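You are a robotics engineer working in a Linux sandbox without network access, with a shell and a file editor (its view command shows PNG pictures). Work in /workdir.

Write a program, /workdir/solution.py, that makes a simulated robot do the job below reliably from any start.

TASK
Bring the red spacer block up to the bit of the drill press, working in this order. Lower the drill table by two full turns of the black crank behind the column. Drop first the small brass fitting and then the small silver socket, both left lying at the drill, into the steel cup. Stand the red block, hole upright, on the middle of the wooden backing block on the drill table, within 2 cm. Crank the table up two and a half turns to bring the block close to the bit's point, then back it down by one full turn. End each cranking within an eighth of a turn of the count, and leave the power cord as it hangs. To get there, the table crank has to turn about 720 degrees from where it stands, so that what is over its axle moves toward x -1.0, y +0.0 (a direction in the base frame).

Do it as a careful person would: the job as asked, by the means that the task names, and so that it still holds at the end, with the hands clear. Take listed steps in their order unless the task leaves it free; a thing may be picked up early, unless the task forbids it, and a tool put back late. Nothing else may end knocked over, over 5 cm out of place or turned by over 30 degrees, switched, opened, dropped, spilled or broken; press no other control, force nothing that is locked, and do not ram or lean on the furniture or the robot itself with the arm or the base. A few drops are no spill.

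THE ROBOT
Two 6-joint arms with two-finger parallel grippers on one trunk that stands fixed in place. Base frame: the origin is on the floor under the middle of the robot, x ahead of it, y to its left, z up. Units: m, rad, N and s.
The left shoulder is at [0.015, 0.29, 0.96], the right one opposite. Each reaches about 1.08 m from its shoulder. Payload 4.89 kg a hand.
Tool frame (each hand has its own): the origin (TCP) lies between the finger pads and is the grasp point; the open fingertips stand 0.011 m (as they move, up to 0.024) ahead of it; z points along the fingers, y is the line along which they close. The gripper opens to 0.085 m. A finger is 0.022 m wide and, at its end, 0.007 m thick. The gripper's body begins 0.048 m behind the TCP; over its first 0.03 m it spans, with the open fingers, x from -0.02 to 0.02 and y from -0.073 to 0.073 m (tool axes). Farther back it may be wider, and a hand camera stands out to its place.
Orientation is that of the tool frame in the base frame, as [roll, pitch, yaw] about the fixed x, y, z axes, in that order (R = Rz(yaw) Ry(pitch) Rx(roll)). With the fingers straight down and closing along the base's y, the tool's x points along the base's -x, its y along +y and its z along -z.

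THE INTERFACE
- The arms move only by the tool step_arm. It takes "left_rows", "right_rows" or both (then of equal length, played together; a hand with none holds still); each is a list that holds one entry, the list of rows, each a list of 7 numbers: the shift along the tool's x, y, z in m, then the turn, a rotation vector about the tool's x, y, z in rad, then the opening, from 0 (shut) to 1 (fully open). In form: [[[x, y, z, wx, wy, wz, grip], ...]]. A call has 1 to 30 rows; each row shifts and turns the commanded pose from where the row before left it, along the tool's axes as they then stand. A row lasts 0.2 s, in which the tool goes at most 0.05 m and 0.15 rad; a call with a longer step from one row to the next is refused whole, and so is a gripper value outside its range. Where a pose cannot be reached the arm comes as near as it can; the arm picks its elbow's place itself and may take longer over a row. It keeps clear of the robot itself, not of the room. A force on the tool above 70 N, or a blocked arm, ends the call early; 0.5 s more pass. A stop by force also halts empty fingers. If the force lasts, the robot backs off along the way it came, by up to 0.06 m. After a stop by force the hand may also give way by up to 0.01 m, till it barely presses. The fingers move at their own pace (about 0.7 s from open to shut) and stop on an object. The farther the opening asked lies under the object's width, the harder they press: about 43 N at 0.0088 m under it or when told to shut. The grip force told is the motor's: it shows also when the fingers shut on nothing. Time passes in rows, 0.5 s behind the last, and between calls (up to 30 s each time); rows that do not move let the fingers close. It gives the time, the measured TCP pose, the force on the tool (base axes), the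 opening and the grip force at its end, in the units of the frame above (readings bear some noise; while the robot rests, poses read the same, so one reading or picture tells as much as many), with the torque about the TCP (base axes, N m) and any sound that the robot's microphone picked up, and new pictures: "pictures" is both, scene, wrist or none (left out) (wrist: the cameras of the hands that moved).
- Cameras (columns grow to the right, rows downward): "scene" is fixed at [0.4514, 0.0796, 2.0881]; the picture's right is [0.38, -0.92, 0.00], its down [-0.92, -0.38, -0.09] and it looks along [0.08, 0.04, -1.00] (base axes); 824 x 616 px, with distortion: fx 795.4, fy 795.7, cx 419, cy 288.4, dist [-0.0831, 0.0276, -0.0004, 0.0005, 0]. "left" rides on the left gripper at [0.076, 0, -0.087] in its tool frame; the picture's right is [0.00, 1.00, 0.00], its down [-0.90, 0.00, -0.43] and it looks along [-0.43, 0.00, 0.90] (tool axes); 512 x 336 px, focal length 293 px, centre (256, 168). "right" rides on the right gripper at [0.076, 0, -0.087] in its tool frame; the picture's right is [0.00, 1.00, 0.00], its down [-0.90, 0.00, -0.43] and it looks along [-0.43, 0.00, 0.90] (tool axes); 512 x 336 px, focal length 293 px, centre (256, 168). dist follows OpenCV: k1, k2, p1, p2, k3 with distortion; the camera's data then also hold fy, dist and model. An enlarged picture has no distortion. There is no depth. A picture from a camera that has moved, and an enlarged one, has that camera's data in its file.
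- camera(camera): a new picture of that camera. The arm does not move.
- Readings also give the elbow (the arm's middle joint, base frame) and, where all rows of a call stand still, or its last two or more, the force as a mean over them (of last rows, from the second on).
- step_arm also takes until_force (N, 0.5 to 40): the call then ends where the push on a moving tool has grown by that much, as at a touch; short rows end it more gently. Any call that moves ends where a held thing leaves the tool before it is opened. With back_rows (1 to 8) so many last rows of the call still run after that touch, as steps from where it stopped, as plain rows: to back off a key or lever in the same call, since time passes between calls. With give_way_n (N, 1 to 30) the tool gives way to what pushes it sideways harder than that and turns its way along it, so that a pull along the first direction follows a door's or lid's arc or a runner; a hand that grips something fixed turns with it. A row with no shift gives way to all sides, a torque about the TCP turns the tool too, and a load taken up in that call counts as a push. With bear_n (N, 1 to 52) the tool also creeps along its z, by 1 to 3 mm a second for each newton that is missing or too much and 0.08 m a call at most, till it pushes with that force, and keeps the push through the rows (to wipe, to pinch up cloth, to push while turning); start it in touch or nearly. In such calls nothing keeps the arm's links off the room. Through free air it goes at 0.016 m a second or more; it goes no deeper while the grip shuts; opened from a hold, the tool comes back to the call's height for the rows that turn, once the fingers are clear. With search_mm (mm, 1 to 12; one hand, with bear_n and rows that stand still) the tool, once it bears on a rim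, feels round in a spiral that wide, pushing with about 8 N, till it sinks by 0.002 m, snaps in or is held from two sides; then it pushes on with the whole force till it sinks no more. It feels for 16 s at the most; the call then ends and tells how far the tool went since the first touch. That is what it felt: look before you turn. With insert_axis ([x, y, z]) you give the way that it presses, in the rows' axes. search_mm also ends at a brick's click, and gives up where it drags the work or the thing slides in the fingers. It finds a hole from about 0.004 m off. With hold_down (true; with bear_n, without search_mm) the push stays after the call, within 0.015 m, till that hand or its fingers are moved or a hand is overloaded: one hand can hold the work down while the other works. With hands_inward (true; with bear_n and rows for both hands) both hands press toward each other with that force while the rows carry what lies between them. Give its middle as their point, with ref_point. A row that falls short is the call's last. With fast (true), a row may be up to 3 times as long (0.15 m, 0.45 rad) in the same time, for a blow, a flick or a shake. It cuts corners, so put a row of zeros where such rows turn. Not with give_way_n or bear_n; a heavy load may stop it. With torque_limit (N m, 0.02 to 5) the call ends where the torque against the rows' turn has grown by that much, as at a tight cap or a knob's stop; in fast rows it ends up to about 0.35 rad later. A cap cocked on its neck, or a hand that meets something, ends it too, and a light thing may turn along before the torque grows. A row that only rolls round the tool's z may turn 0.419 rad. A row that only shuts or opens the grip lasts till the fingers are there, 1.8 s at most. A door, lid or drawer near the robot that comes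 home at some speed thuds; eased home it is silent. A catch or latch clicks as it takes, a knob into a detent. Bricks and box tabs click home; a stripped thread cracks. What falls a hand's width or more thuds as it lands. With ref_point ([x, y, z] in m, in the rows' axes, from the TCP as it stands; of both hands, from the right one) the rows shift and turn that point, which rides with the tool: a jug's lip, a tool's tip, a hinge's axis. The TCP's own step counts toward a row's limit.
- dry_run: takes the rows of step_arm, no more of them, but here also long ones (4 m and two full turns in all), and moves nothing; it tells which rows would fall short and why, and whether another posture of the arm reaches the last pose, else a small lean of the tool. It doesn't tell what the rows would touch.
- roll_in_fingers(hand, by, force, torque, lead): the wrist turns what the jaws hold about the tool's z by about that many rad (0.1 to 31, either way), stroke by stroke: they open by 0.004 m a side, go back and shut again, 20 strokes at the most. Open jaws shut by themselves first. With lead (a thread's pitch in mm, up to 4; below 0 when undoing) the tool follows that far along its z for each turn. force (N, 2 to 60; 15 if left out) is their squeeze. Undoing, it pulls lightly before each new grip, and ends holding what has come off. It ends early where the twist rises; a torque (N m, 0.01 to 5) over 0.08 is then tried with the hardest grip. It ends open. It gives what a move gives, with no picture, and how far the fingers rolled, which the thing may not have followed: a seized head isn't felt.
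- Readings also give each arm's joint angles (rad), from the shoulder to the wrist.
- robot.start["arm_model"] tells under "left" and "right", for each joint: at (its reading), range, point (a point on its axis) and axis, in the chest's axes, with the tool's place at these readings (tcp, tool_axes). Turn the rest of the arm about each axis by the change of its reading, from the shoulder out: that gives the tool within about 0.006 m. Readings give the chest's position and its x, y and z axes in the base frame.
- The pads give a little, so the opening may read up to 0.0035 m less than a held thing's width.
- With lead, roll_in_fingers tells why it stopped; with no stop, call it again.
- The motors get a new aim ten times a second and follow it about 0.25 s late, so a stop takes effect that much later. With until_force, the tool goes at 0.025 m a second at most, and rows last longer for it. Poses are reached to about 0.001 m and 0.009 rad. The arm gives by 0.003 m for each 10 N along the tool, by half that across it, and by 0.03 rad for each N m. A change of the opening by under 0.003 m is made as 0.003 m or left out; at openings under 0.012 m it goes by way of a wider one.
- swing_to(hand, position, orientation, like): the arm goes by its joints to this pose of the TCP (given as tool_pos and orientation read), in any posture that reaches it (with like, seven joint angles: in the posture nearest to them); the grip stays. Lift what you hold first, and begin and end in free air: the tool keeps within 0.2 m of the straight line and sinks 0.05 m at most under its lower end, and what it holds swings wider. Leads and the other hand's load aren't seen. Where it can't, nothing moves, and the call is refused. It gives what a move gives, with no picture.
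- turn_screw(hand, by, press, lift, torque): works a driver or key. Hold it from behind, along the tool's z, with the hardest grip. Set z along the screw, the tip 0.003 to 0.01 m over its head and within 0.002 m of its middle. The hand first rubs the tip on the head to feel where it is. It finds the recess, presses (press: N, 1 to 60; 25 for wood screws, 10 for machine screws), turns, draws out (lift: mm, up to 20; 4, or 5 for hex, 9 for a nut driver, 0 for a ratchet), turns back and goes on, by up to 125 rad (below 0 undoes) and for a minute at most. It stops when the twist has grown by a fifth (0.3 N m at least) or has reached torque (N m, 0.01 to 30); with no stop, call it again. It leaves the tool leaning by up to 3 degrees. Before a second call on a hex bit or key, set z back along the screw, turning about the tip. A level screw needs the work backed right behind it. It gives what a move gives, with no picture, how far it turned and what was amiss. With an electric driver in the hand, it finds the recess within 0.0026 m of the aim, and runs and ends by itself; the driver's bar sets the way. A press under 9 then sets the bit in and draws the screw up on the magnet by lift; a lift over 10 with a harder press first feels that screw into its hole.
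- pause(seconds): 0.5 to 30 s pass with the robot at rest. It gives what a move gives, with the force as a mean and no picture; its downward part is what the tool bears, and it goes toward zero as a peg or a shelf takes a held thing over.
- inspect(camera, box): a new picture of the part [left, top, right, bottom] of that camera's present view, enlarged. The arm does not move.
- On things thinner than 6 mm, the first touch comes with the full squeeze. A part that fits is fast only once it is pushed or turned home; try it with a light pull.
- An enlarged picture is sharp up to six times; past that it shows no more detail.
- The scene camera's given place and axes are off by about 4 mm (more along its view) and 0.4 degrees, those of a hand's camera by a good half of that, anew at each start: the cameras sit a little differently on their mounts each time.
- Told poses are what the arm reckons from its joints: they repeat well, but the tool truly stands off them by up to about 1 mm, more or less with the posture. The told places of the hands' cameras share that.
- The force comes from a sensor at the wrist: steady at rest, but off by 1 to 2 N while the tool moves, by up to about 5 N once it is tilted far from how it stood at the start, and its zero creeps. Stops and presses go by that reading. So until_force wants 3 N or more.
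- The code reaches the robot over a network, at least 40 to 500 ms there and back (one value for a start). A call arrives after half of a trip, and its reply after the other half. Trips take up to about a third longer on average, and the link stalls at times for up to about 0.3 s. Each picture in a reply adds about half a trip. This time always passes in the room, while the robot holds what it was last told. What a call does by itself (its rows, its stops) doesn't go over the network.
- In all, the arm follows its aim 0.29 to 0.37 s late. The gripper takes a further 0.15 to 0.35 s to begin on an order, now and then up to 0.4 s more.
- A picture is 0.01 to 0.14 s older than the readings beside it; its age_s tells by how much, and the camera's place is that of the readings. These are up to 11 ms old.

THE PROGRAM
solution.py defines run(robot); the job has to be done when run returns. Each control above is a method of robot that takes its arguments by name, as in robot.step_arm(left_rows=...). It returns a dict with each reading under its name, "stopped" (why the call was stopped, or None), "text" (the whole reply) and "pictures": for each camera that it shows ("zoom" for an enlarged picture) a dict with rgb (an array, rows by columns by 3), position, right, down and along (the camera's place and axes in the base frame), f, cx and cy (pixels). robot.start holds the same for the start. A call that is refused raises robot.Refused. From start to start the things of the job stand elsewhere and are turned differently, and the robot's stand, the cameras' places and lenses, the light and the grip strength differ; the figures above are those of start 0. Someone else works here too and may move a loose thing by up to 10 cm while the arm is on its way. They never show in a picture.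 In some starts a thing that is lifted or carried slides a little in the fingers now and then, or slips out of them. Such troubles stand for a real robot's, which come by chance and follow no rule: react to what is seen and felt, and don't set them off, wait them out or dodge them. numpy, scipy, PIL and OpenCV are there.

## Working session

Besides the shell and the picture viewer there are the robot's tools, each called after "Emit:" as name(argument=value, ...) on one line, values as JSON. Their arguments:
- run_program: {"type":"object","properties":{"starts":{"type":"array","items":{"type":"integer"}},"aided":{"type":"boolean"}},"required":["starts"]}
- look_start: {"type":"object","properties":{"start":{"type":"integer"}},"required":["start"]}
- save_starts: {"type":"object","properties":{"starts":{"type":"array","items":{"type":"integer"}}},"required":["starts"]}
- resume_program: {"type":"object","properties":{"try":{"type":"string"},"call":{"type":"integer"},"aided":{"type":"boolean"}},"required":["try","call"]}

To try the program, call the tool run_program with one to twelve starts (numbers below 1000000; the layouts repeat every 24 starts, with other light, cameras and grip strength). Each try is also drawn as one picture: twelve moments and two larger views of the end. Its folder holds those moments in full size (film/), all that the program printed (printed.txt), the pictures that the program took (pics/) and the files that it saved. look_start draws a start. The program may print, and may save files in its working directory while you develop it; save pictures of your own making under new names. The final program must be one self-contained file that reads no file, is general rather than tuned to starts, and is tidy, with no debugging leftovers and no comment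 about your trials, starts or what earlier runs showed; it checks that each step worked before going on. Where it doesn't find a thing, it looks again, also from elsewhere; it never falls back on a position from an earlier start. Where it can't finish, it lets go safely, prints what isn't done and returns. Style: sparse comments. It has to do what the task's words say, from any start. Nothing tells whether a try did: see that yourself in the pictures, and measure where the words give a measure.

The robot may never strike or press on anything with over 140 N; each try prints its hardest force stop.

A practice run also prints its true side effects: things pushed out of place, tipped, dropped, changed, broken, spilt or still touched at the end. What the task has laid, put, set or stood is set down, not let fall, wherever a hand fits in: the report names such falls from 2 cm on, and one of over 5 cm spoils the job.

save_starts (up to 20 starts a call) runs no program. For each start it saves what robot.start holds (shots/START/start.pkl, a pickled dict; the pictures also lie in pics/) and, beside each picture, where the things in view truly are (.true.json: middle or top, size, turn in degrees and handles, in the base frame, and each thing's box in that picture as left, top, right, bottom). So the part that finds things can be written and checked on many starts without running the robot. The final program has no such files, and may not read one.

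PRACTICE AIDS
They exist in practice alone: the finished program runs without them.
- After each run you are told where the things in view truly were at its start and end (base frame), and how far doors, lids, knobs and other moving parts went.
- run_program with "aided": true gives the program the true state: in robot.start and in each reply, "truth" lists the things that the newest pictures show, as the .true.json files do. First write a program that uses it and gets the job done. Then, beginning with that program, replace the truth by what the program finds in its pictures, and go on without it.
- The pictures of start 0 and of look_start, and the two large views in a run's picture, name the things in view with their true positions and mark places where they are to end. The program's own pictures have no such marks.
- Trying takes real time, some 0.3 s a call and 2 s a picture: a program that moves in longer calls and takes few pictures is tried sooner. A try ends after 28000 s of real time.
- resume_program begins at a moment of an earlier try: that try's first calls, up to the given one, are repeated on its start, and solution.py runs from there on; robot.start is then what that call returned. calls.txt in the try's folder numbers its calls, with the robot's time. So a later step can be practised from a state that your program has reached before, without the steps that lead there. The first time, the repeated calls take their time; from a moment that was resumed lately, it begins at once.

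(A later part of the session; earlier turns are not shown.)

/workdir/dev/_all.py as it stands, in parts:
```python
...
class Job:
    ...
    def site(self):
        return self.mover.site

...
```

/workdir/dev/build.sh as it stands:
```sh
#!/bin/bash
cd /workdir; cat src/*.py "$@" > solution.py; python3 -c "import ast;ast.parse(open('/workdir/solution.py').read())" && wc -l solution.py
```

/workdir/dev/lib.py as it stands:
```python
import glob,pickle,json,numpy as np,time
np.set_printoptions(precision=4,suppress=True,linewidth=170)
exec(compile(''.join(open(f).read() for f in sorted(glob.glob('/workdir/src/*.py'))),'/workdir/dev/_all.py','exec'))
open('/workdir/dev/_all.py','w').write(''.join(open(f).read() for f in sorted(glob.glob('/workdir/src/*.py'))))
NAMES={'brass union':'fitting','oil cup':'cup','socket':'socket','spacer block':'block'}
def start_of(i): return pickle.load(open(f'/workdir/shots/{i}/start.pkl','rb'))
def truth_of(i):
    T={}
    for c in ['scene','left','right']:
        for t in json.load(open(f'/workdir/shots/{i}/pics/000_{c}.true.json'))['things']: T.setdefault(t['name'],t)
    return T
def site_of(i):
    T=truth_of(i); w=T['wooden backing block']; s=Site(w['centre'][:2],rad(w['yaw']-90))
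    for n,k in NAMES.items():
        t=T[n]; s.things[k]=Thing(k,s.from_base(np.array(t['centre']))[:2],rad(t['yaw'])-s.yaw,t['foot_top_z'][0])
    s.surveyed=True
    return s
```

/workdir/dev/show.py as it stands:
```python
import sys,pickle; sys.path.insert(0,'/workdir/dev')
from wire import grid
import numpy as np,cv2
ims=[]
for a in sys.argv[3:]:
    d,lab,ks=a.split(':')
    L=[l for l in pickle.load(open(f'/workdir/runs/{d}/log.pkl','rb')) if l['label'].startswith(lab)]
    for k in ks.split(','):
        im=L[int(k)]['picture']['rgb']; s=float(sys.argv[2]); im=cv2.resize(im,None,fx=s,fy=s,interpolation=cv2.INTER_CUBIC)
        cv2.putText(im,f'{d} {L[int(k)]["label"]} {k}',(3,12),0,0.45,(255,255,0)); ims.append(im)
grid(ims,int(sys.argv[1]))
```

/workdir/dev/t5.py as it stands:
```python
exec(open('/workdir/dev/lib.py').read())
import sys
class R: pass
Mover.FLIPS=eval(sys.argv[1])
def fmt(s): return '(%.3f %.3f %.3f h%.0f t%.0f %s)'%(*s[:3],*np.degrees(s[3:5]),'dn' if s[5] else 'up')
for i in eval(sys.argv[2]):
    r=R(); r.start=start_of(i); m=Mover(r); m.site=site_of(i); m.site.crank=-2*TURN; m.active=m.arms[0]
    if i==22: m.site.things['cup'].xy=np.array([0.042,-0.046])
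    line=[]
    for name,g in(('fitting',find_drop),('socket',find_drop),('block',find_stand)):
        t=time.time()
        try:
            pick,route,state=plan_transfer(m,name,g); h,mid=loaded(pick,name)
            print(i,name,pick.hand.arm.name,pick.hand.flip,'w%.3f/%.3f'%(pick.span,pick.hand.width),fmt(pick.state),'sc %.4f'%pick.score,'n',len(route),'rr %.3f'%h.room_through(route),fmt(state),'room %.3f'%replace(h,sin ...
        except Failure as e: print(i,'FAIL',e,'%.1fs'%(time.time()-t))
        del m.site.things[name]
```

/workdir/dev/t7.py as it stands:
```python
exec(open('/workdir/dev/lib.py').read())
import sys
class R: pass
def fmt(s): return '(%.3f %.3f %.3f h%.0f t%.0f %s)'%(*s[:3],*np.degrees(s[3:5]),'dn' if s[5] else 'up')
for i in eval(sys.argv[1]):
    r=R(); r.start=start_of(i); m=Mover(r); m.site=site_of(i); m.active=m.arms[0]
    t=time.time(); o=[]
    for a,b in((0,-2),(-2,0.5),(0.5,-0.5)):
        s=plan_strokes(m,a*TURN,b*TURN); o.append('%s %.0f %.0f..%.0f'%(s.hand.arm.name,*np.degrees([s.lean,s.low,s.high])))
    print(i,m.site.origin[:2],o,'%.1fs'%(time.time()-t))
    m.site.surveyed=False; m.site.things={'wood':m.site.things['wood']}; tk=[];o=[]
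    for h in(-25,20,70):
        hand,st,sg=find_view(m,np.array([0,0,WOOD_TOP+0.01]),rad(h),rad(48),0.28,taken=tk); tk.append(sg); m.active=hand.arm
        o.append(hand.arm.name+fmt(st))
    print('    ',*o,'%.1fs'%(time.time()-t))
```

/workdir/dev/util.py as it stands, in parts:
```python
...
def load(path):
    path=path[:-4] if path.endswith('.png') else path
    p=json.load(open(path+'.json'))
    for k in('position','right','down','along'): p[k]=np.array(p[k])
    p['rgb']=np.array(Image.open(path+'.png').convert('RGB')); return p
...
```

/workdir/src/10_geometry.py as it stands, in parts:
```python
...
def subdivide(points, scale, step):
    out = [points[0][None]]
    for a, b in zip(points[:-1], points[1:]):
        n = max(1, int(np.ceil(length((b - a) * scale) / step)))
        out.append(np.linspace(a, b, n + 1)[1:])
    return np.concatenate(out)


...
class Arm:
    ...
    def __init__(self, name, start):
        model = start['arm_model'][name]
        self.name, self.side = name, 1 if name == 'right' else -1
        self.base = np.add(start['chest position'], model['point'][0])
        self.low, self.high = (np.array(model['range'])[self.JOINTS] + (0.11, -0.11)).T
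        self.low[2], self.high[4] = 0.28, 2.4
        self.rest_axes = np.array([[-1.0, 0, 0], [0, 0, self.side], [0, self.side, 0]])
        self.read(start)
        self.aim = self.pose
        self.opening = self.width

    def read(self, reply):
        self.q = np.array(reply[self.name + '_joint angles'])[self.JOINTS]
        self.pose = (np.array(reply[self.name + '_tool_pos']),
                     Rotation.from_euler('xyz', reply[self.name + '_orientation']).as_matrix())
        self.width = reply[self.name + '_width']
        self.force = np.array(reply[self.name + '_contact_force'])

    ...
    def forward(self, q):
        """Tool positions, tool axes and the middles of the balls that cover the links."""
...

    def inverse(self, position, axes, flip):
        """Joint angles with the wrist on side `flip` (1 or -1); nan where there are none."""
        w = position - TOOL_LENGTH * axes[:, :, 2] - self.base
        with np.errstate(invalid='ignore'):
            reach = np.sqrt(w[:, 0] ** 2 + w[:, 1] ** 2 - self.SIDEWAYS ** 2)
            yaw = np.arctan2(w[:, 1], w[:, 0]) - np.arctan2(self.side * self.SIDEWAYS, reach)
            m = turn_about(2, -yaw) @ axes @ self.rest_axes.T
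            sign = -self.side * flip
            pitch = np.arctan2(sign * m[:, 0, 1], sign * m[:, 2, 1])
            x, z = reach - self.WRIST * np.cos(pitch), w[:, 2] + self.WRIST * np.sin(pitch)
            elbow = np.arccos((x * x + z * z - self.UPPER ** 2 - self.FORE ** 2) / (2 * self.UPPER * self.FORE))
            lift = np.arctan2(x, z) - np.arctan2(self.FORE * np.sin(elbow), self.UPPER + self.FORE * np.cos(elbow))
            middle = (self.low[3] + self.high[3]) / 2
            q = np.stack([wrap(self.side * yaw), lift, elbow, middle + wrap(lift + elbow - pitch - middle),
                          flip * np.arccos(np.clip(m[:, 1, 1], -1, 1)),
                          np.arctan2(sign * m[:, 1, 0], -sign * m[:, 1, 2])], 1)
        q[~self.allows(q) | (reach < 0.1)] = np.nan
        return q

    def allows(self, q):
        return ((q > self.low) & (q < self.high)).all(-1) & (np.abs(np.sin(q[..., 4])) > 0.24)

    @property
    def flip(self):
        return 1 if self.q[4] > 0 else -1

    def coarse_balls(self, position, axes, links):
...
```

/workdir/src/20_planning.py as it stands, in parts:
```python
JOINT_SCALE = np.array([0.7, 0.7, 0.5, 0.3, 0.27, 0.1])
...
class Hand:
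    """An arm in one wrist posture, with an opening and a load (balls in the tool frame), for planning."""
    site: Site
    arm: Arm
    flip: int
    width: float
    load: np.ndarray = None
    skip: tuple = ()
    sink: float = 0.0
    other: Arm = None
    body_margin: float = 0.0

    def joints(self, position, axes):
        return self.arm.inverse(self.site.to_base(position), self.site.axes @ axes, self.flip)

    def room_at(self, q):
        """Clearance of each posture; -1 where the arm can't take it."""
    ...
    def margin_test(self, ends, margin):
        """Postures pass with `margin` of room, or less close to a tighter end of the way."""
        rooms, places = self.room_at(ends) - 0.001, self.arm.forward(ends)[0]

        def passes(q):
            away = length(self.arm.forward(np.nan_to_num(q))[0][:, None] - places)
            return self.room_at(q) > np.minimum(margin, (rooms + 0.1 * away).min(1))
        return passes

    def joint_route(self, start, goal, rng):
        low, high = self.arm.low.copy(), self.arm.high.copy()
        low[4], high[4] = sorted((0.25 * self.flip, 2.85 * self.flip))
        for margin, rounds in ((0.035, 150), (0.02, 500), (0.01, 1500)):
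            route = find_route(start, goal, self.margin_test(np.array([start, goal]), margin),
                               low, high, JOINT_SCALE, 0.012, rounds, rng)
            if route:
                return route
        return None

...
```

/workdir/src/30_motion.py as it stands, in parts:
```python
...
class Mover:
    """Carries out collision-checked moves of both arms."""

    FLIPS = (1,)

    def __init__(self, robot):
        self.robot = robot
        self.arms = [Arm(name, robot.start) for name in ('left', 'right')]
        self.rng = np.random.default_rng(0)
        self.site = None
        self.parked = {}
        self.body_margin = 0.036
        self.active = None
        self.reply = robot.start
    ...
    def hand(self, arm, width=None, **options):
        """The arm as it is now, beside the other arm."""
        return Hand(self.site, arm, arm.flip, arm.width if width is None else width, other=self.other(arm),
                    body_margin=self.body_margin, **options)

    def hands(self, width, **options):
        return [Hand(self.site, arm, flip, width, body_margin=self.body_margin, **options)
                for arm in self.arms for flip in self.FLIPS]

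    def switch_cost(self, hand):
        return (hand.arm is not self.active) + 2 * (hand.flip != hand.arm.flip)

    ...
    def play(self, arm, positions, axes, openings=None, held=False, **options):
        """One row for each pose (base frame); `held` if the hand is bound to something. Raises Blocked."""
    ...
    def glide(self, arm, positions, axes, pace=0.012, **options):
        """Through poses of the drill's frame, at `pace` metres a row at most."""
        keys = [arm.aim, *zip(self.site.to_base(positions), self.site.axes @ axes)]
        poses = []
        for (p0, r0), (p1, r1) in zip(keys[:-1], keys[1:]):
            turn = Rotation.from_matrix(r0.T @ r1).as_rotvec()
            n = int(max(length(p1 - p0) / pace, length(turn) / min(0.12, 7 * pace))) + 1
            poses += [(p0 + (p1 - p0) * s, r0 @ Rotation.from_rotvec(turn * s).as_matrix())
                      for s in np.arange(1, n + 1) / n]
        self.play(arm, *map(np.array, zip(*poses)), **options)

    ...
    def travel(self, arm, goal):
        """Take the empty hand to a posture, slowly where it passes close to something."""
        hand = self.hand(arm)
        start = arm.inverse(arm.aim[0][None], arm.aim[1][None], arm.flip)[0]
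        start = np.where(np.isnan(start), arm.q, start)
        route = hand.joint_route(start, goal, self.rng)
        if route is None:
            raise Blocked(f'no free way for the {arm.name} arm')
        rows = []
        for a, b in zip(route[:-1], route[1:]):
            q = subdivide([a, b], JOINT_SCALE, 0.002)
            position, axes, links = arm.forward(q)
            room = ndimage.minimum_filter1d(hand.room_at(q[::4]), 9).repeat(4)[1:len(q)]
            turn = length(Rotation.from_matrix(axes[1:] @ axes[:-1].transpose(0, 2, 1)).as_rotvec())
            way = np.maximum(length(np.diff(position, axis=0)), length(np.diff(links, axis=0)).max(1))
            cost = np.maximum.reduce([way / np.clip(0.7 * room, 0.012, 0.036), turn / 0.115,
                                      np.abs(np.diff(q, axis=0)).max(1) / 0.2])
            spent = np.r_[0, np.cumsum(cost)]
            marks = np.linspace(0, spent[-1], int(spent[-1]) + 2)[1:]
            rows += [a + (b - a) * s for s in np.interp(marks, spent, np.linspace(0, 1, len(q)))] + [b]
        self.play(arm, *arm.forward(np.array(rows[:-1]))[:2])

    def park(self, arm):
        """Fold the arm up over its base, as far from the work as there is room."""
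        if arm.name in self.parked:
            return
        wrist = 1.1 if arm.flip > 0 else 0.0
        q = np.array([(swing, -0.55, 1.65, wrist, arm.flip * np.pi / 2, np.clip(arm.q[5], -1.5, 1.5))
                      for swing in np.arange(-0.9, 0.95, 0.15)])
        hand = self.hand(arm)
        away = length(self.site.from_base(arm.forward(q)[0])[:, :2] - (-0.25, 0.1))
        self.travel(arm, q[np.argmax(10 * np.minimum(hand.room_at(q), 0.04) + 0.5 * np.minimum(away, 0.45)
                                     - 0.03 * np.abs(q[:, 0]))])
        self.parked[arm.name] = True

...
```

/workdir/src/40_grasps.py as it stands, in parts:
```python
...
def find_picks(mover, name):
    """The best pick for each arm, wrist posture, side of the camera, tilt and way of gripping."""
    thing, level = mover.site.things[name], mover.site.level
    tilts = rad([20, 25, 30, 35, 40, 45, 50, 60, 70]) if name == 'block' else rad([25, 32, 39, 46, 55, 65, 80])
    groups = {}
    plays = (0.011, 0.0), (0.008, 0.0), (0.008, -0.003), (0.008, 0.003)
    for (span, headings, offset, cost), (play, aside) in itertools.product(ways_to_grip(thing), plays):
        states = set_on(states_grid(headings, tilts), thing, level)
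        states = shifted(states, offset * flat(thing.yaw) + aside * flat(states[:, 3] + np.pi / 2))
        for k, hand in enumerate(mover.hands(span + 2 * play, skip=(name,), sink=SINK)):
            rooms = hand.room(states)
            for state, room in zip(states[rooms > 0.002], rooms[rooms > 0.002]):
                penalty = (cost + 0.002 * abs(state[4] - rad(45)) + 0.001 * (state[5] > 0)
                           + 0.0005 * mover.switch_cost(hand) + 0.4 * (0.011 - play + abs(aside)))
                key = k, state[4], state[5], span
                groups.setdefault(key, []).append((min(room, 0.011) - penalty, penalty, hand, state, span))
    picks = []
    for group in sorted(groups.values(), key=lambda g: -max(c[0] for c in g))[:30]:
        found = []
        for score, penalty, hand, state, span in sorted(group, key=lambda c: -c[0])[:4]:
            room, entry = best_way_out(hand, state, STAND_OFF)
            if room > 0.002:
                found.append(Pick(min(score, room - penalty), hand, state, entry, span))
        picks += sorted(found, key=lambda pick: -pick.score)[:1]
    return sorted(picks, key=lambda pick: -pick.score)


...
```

View /workdir/dev/v.png

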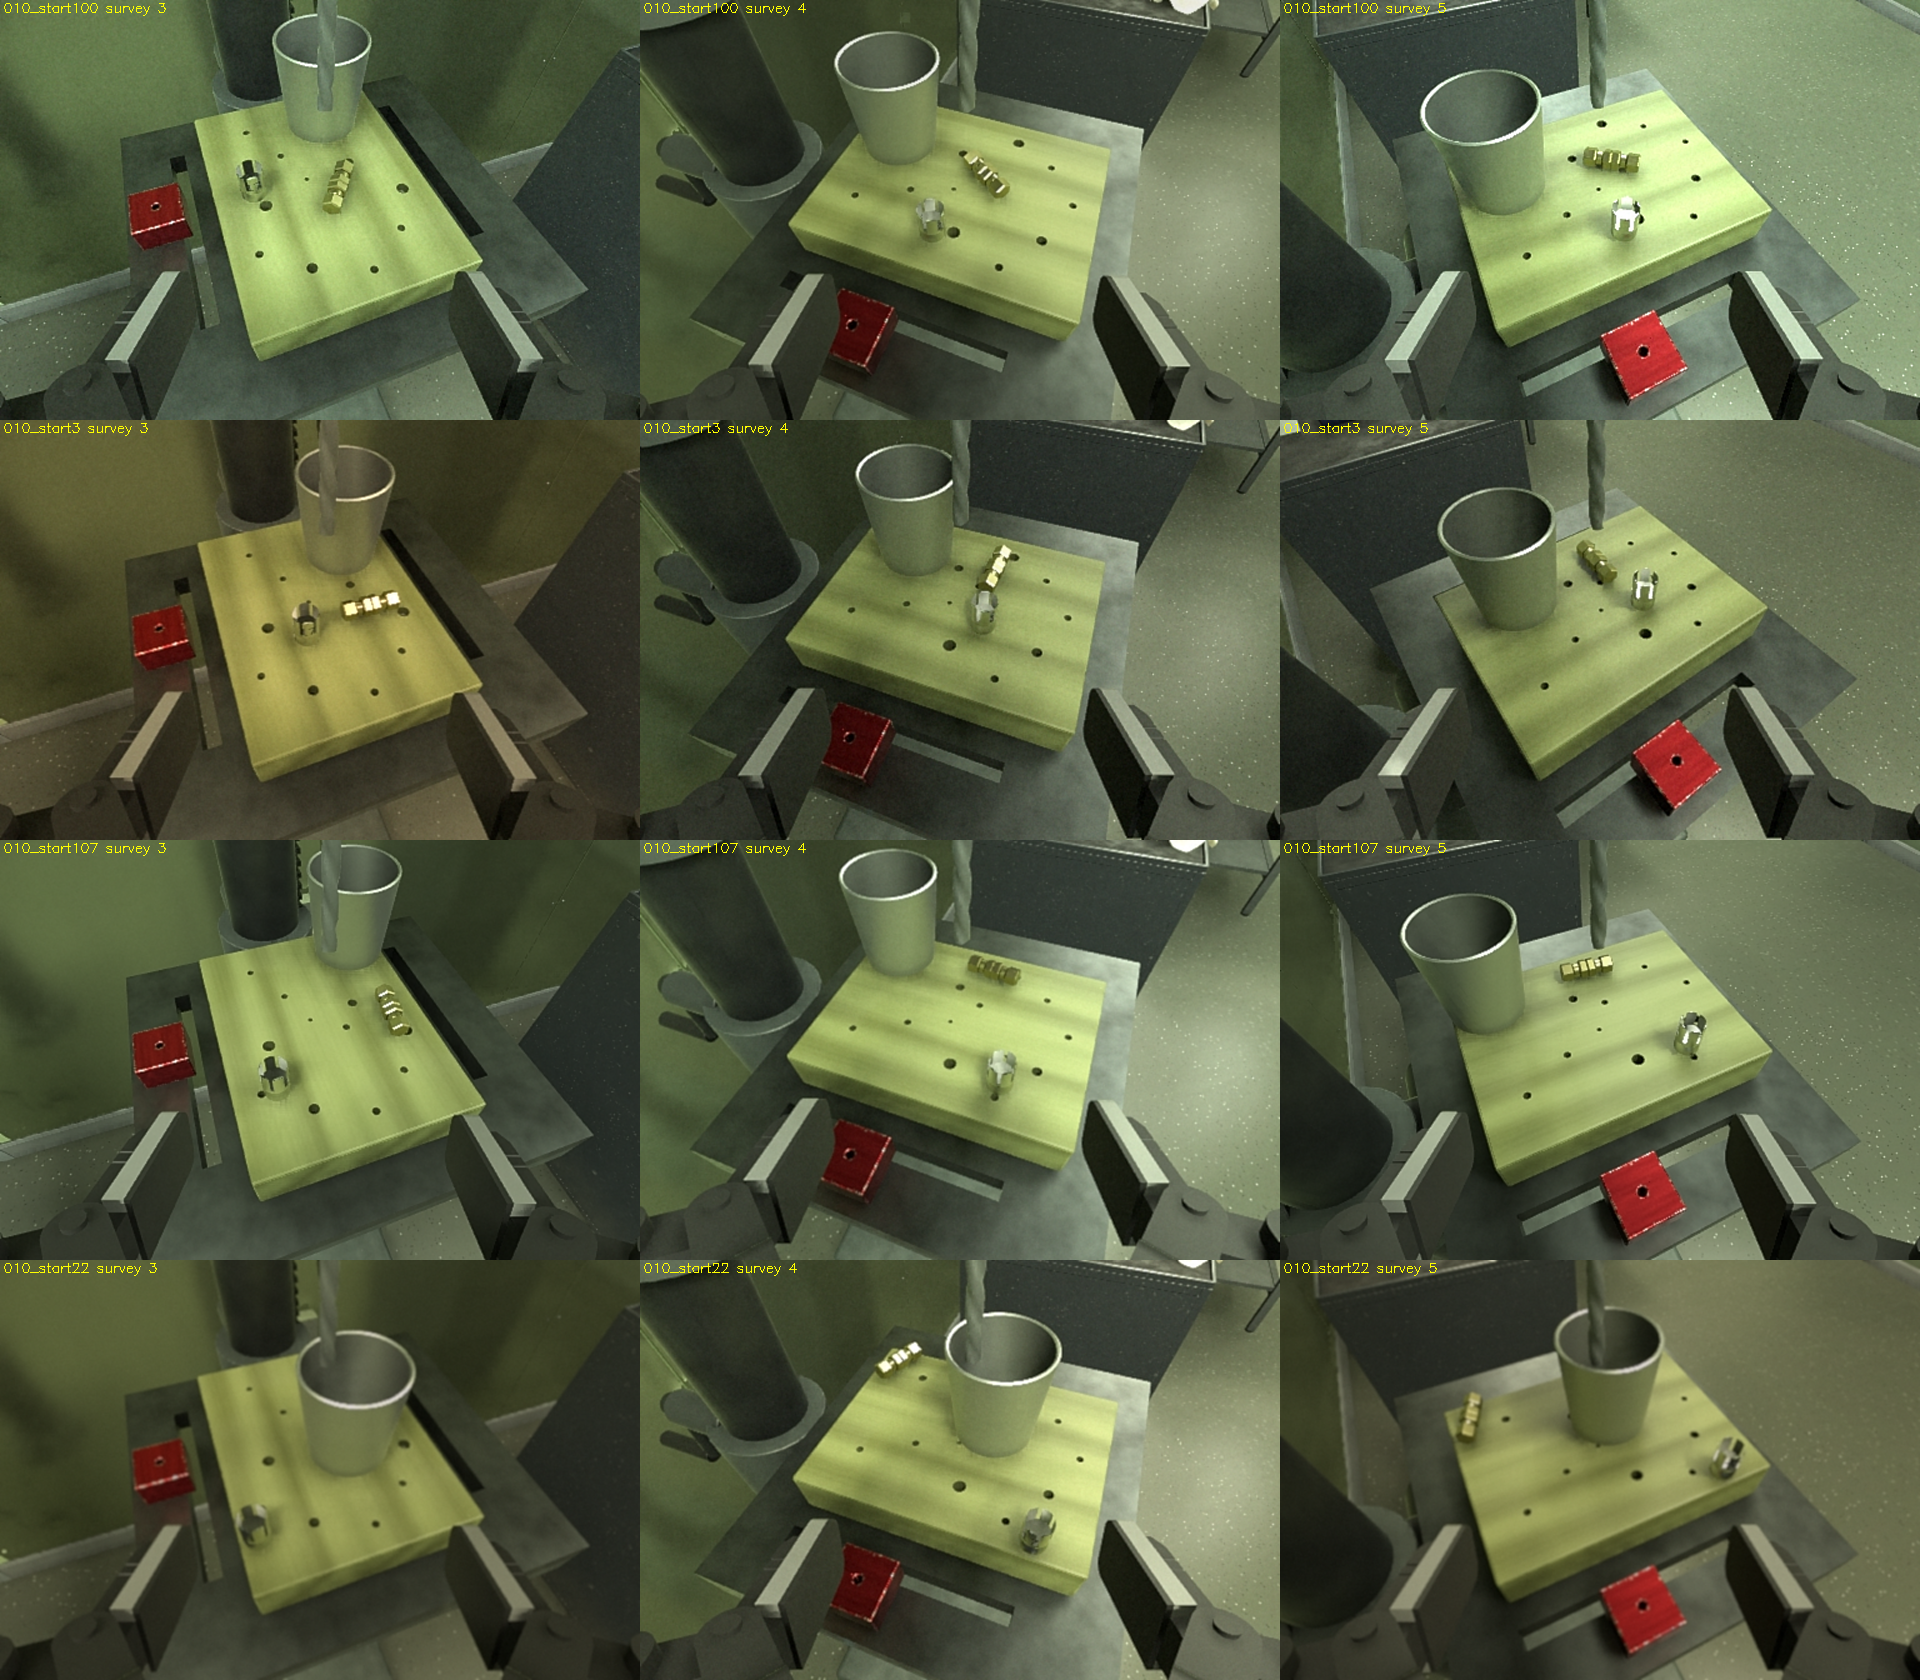

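```bash
cd /workdir; python3 dev/show.py 5 0.78 010_start100:confirm:0,1,2,3,4,5,6,7,8,9 010_start3:confirm:0,1,2,3,4,5,6,7,8,9 010_start22:confirm:2,3,4,5,6,7,8,9,10,11; python3 - <<'EOF'
import pickle,glob,re,collections
c=collections.Counter()
for d in glob.glob('/workdir/runs/0*/text.pkl'):
    for r,_ in pickle.load(open(d,'rb')):
        for k in r:
            c[k]+=1
        for line in r['text'].split('\n'):
            if 'sound' in line.lower() or 'heard' in line.lower() or 'microph' in line.lower(): c[line[:100]]+=1
print(c)
EOF
```

```text
Counter({'stopped': 1066, 'text': 1066, 'clock': 1066, 'left_tool_pos': 1066, 'left_orientation': 1066, 'left_contact_force': 1066, 'left_ft_torque': 1066, 'left_width': 1066, 'left_gripper_force': 1066, 'left_joint angles': 1066, 'left_elbow': 1066, 'right_tool_pos': 1066, 'right_orientation': 1066, 'right_contact_force': 1066, 'right_ft_torque': 1066, 'right_width': 1066, 'right_gripper_force': 1066, 'right_joint angles': 1066, 'right_elbow': 1066, 'chest position': 1066, 'chest axes': 1066, "left joints allow a turn about the tool's z of": 784, 'left_mean force': 601, 'right_mean force': 601, "right joints allow a turn about the tool's z of": 282, 'right hand out of reach, approached as far as the arm can': 8, 'stopped in row 5 (right hand)': 1, 'stopped in row 8 (right hand)': 1, 'stopped in row 8 (left hand)': 1, 'stopped in row 7 (right hand)': 1, 'stopped in row 7 (left hand)': 1})
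```

View /workdir/dev/v.png

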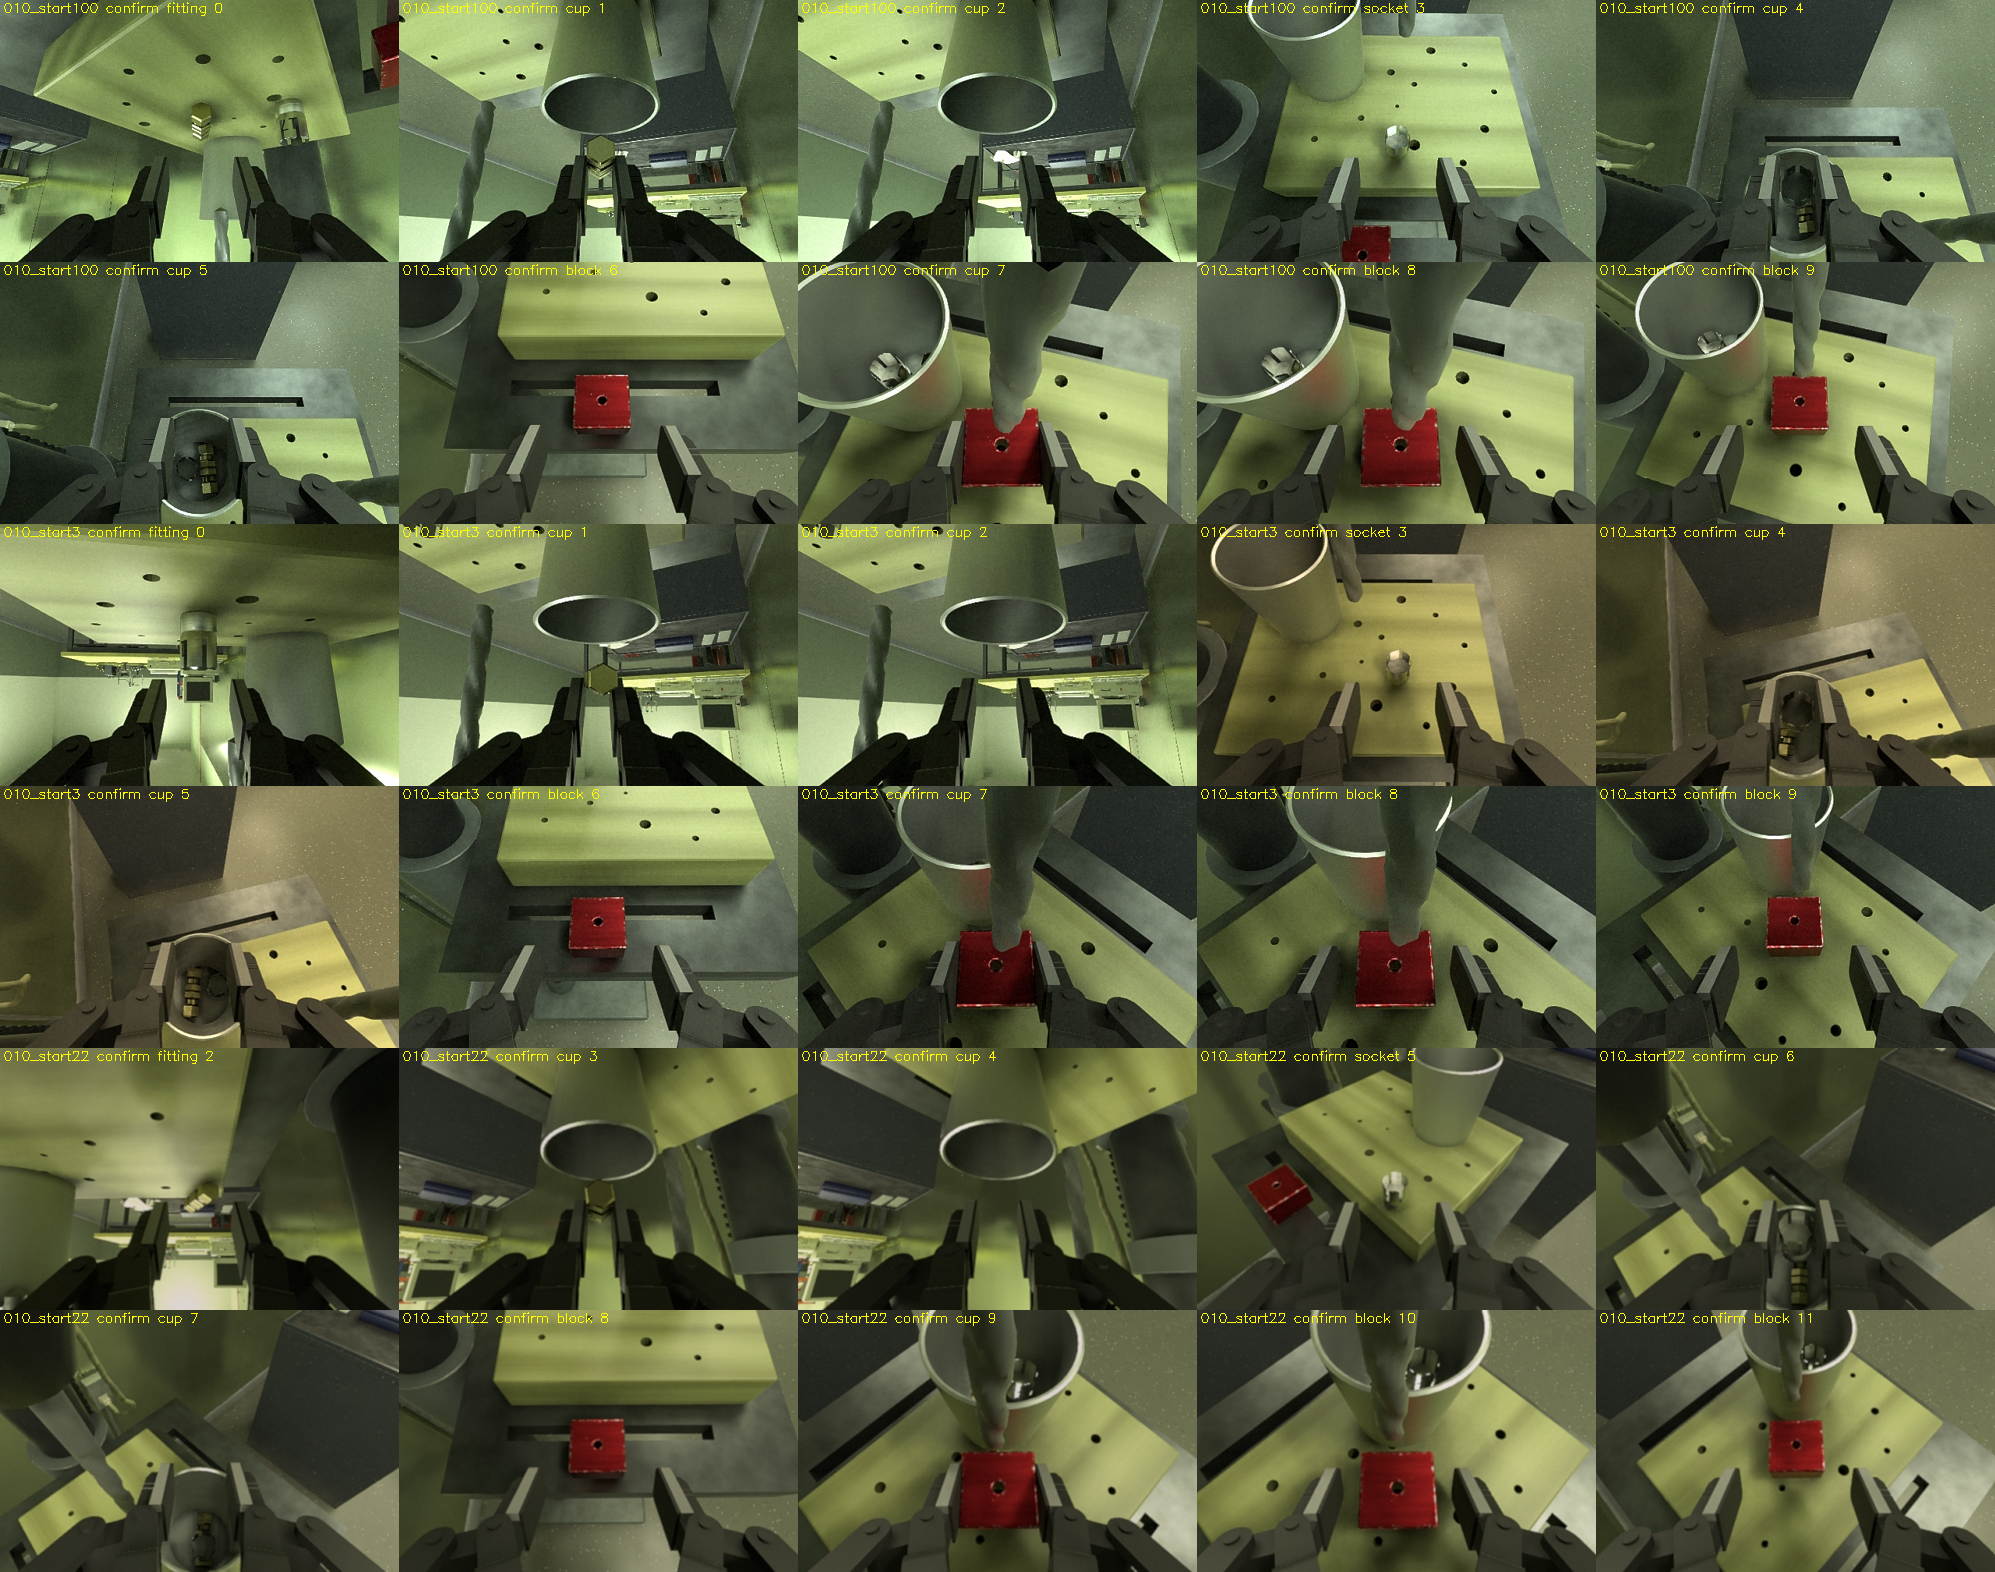

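```bash
cd /workdir; python3 - <<'EOF'
import re
p='src/20_planning.py'; s=open(p).read()
s=s.replace("""        low, high = self.arm.low.copy(), self.arm.high.copy()
        low[4], high[4] = sorted((0.25 * self.flip, 2.85 * self.flip))
        for margin""","""        for margin""").replace("""                               low, high, JOINT_SCALE, 0.012, rounds, rng)""","""                               self.arm.low, self.arm.high, JOINT_SCALE, 0.012, rounds, rng)""")
s=s.replace('''    """An arm in one wrist posture, with an opening and a load (balls in the tool frame), for planning."""
    site: Site
    arm: Arm
    flip: int
''','''    """An arm with an opening and a load (balls in the tool frame), for planning."""
    site: Site
    arm: Arm
''').replace("self.site.axes @ axes, self.flip)","self.site.axes @ axes)")
s=s.replace("rooms, places = self.room_at(ends) - 0.001,","rooms, places = np.maximum(self.room_at(ends), -0.03) - 0.001,")
open(p,'w').write(s)
p='src/10_geometry.py'; s=open(p).read()
s=s.replace("self.low[2], self.high[4] = 0.28, 2.4","self.low[2], self.low[4], self.high[4] = 0.28, 0.243, 2.4")
s=s.replace('''    def inverse(self, position, axes, flip):
        """Joint angles with the wrist on side `flip` (1 or -1); nan where there are none."""''','''    def inverse(self, position, axes):
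        """Joint angles with the elbow up and the wrist unflipped; nan where there are none."""''')
s=s.replace("sign = -self.side * flip","sign = -self.side").replace("flip * np.arccos(np.clip(m[:, 1, 1], -1, 1)),\n                          np.arctan2","np.arccos(np.clip(m[:, 1, 1], -1, 1)), np.arctan2")
s=s.replace(""".all(-1) & (np.abs(np.sin(q[..., 4])) > 0.24)

    @property
    def flip(self):
        return 1 if self.q[4] > 0 else -1
""",""".all(-1)
""")
open(p,'w').write(s)
p='src/30_motion.py'; s=open(p).read()
s=s.replace("    FLIPS = (1,)\n\n","")
s=s.replace("Hand(self.site, arm, arm.flip, arm.width","Hand(self.site, arm, arm.width")
s=s.replace("""        return [Hand(self.site, arm, flip, width, body_margin=self.body_margin, **options)
                for arm in self.arms for flip in self.FLIPS]""","""        return [Hand(self.site, arm, width, body_margin=self.body_margin, **options) for arm in self.arms]""")
s=s.replace("return (hand.arm is not self.active) + 2 * (hand.flip != hand.arm.flip)","return hand.arm is not self.active")
s=s.replace("""arm.aim[1][None], arm.flip)[0]
        start = np.where(np.isnan(start), arm.q, start)
""","""arm.aim[1][None])[0]
        if np.isnan(start).any():
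            start = np.clip(arm.q, arm.low + 0.01, arm.high - 0.01)
            self.play(arm, *arm.forward(subdivide([arm.q, start], 1.0, 0.03))[:2])
""")
s=s.replace("""        wrist = 1.1 if arm.flip > 0 else 0.0
        q = np.array([(swing, -0.55, 1.65, wrist, arm.flip * np.pi / 2,""","""        q = np.array([(swing, -0.55, 1.65, 1.1, np.pi / 2,""")
open(p,'w').write(s)
p='src/40_grasps.py'; s=open(p).read()
s=s.replace("for each arm, wrist posture, side","for each arm, side")
open(p,'w').write(s)
EOF
grep -n flip src/*.py; sed -i 's/^Mover.FLIPS.*//; s/pick.hand.flip,//' dev/t5.py
export OMP_NUM_THREADS=1; (python3 dev/t5.py "(1,)" "range(24)" > dev/o1.txt 2>&1 &) ; python3 dev/t7.py "range(24)" > dev/o2.txt 2>&1; sleep 100; grep -v '^  ' dev/o2.txt; cut -c1-150 dev/o1.txt | awk '{ if ($0 ~ /FAIL/ || $10+0 < 0.004) print }' | head -50; wc -l dev/o1.txt
```

```text
src/10_geometry.py:277:        """Joint angles with the elbow up and the wrist unflipped; nan where there are none."""
0 [ 0.72 -0.04] ['left 10 7..53', 'left 10 7..53', 'left 10 0..60'] 0.5s
1 [ 0.67 -0.04] ['left 10 15..60', 'left 10 15..60', 'left 10 7..53'] 0.5s
2 [ 0.82 -0.04] ['left 10 7..53', 'left 10 7..53', 'left 10 7..53'] 0.5s
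3 [0.82 0.01] ['left 10 0..60', 'left 10 0..60', 'left 10 0..60'] 0.5s
4 [ 0.77 -0.04] ['left 10 0..60', 'left 10 0..60', 'left 10 0..60'] 0.5s
5 [0.77 0.06] ['left 10 0..60', 'left 10 0..60', 'left 10 0..60'] 0.5s
6 [0.72 0.01] ['left 10 7..53', 'left 10 7..53', 'left 10 0..60'] 0.5s
7 [ 0.87 -0.04] ['left 10 7..53', 'left 10 7..53', 'left 10 7..53'] 0.5s
8 [ 0.67 -0.04] ['left 10 15..60', 'left 10 15..60', 'left 10 7..53'] 0.5s
9 [0.72 0.01] ['left 10 7..53', 'left 10 7..53', 'left 10 0..60'] 0.4s
10 [ 0.72 -0.04] ['left 10 7..53', 'left 10 7..53', 'left 10 0..60'] 0.4s
11 [ 0.87 -0.04] ['left 10 7..53', 'left 10 7..53', 'left 10 7..53'] 0.4s
12 [0.72 0.01] ['left 10 7..53', 'left 10 7..53', 'left 10 0..60'] 0.5s
13 [ 0.77 -0.04] ['left 10 0..60', 'left 10 0..60', 'left 10 0..60'] 0.5s
14 [ 0.82 -0.04] ['left 10 7..53', 'left 10 7..53', 'left 10 7..53'] 0.5s
15 [ 0.72 -0.04] ['left 10 7..53', 'left 10 7..53', 'left 10 0..60'] 0.5s
16 [0.502 0.94 ] ['left 20 30..60', 'left 20 30..60', 'left 20 30..60'] 0.5s
17 [ 0.77 -0.04] ['left 10 0..60', 'left 10 0..60', 'left 10 0..60'] 0.5s
18 [ 0.67 -0.04] ['left 10 15..60', 'left 10 15..60', 'left 10 7..53'] 0.5s
19 [ 0.87 -0.04] ['left 10 7..53', 'left 10 7..53', 'left 10 7..53'] 0.4s
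20 [ 0.67 -0.04] ['left 10 15..60', 'left 10 15..60', 'left 10 7..53'] 0.5s
21 [ 0.77 -0.04] ['left 10 0..60', 'left 10 0..60', 'left 10 0..60'] 0.5s
22 [ 0.82 -0.04] ['left 10 7..53', 'left 10 7..53', 'left 10 7..53'] 0.5s
23 [ 0.481 -0.538] ['left 10 7..38', 'left 10 7..38', 'left 10 7..38'] 0.7s
0 dev/o1.txt
```

```bash
cd /workdir; sleep 200; pgrep -f t5.py; cut -c1-150 dev/o1.txt | awk '{ if ($0 ~ /FAIL/ || $12+0 < 0.0045) print }' | head -50; wc -l dev/o1.txt; head -3 dev/o1.txt
```

```text
3121
0 dev/o1.txt
```

```bash
cd /workdir; while pgrep -f t5.py >/dev/null; do sleep 5; done; cut -c1-150 dev/o1.txt | awk '{ if ($0 ~ /FAIL/ || $12+0 < 0.0045) print }' | head -50; wc -l dev/o1.txt; head -3 dev/o1.txt
```

```text
3 fitting left w0.015/0.037 (0.022 -0.022 1.126 h8 t32 dn) sc 0.0018 n 5 rr 0.001 (0.029 0.054 1.191 h-22 t40 dn) room 0.008 5.2s
72 dev/o1.txt
0 fitting right w0.015/0.037 (-0.010 -0.000 1.128 h338 t39 up) sc 0.0103 n 4 rr 0.006 (0.042 0.076 1.192 h353 t40 up) room 0.008 3.8s
0 socket left w0.022/0.044 (-0.063 -0.059 1.128 h0 t32 up) sc 0.0105 n 4 rr 0.007 (0.044 0.075 1.204 h0 t30 up) room 0.010 4.3s
0 block left w0.040/0.062 (-0.134 0.029 1.092 h360 t40 up) sc 0.0108 n 3 rr 0.007 (-0.009 0.000 1.130 h360 t40 up) room 0.011 3.1s
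```

```bash
cd /workdir; sed -i 's/^        print(name, arm.name.*$//' src/70_job.py; dev/build.sh dev/aided.py
```

```text
1252 solution.py
```

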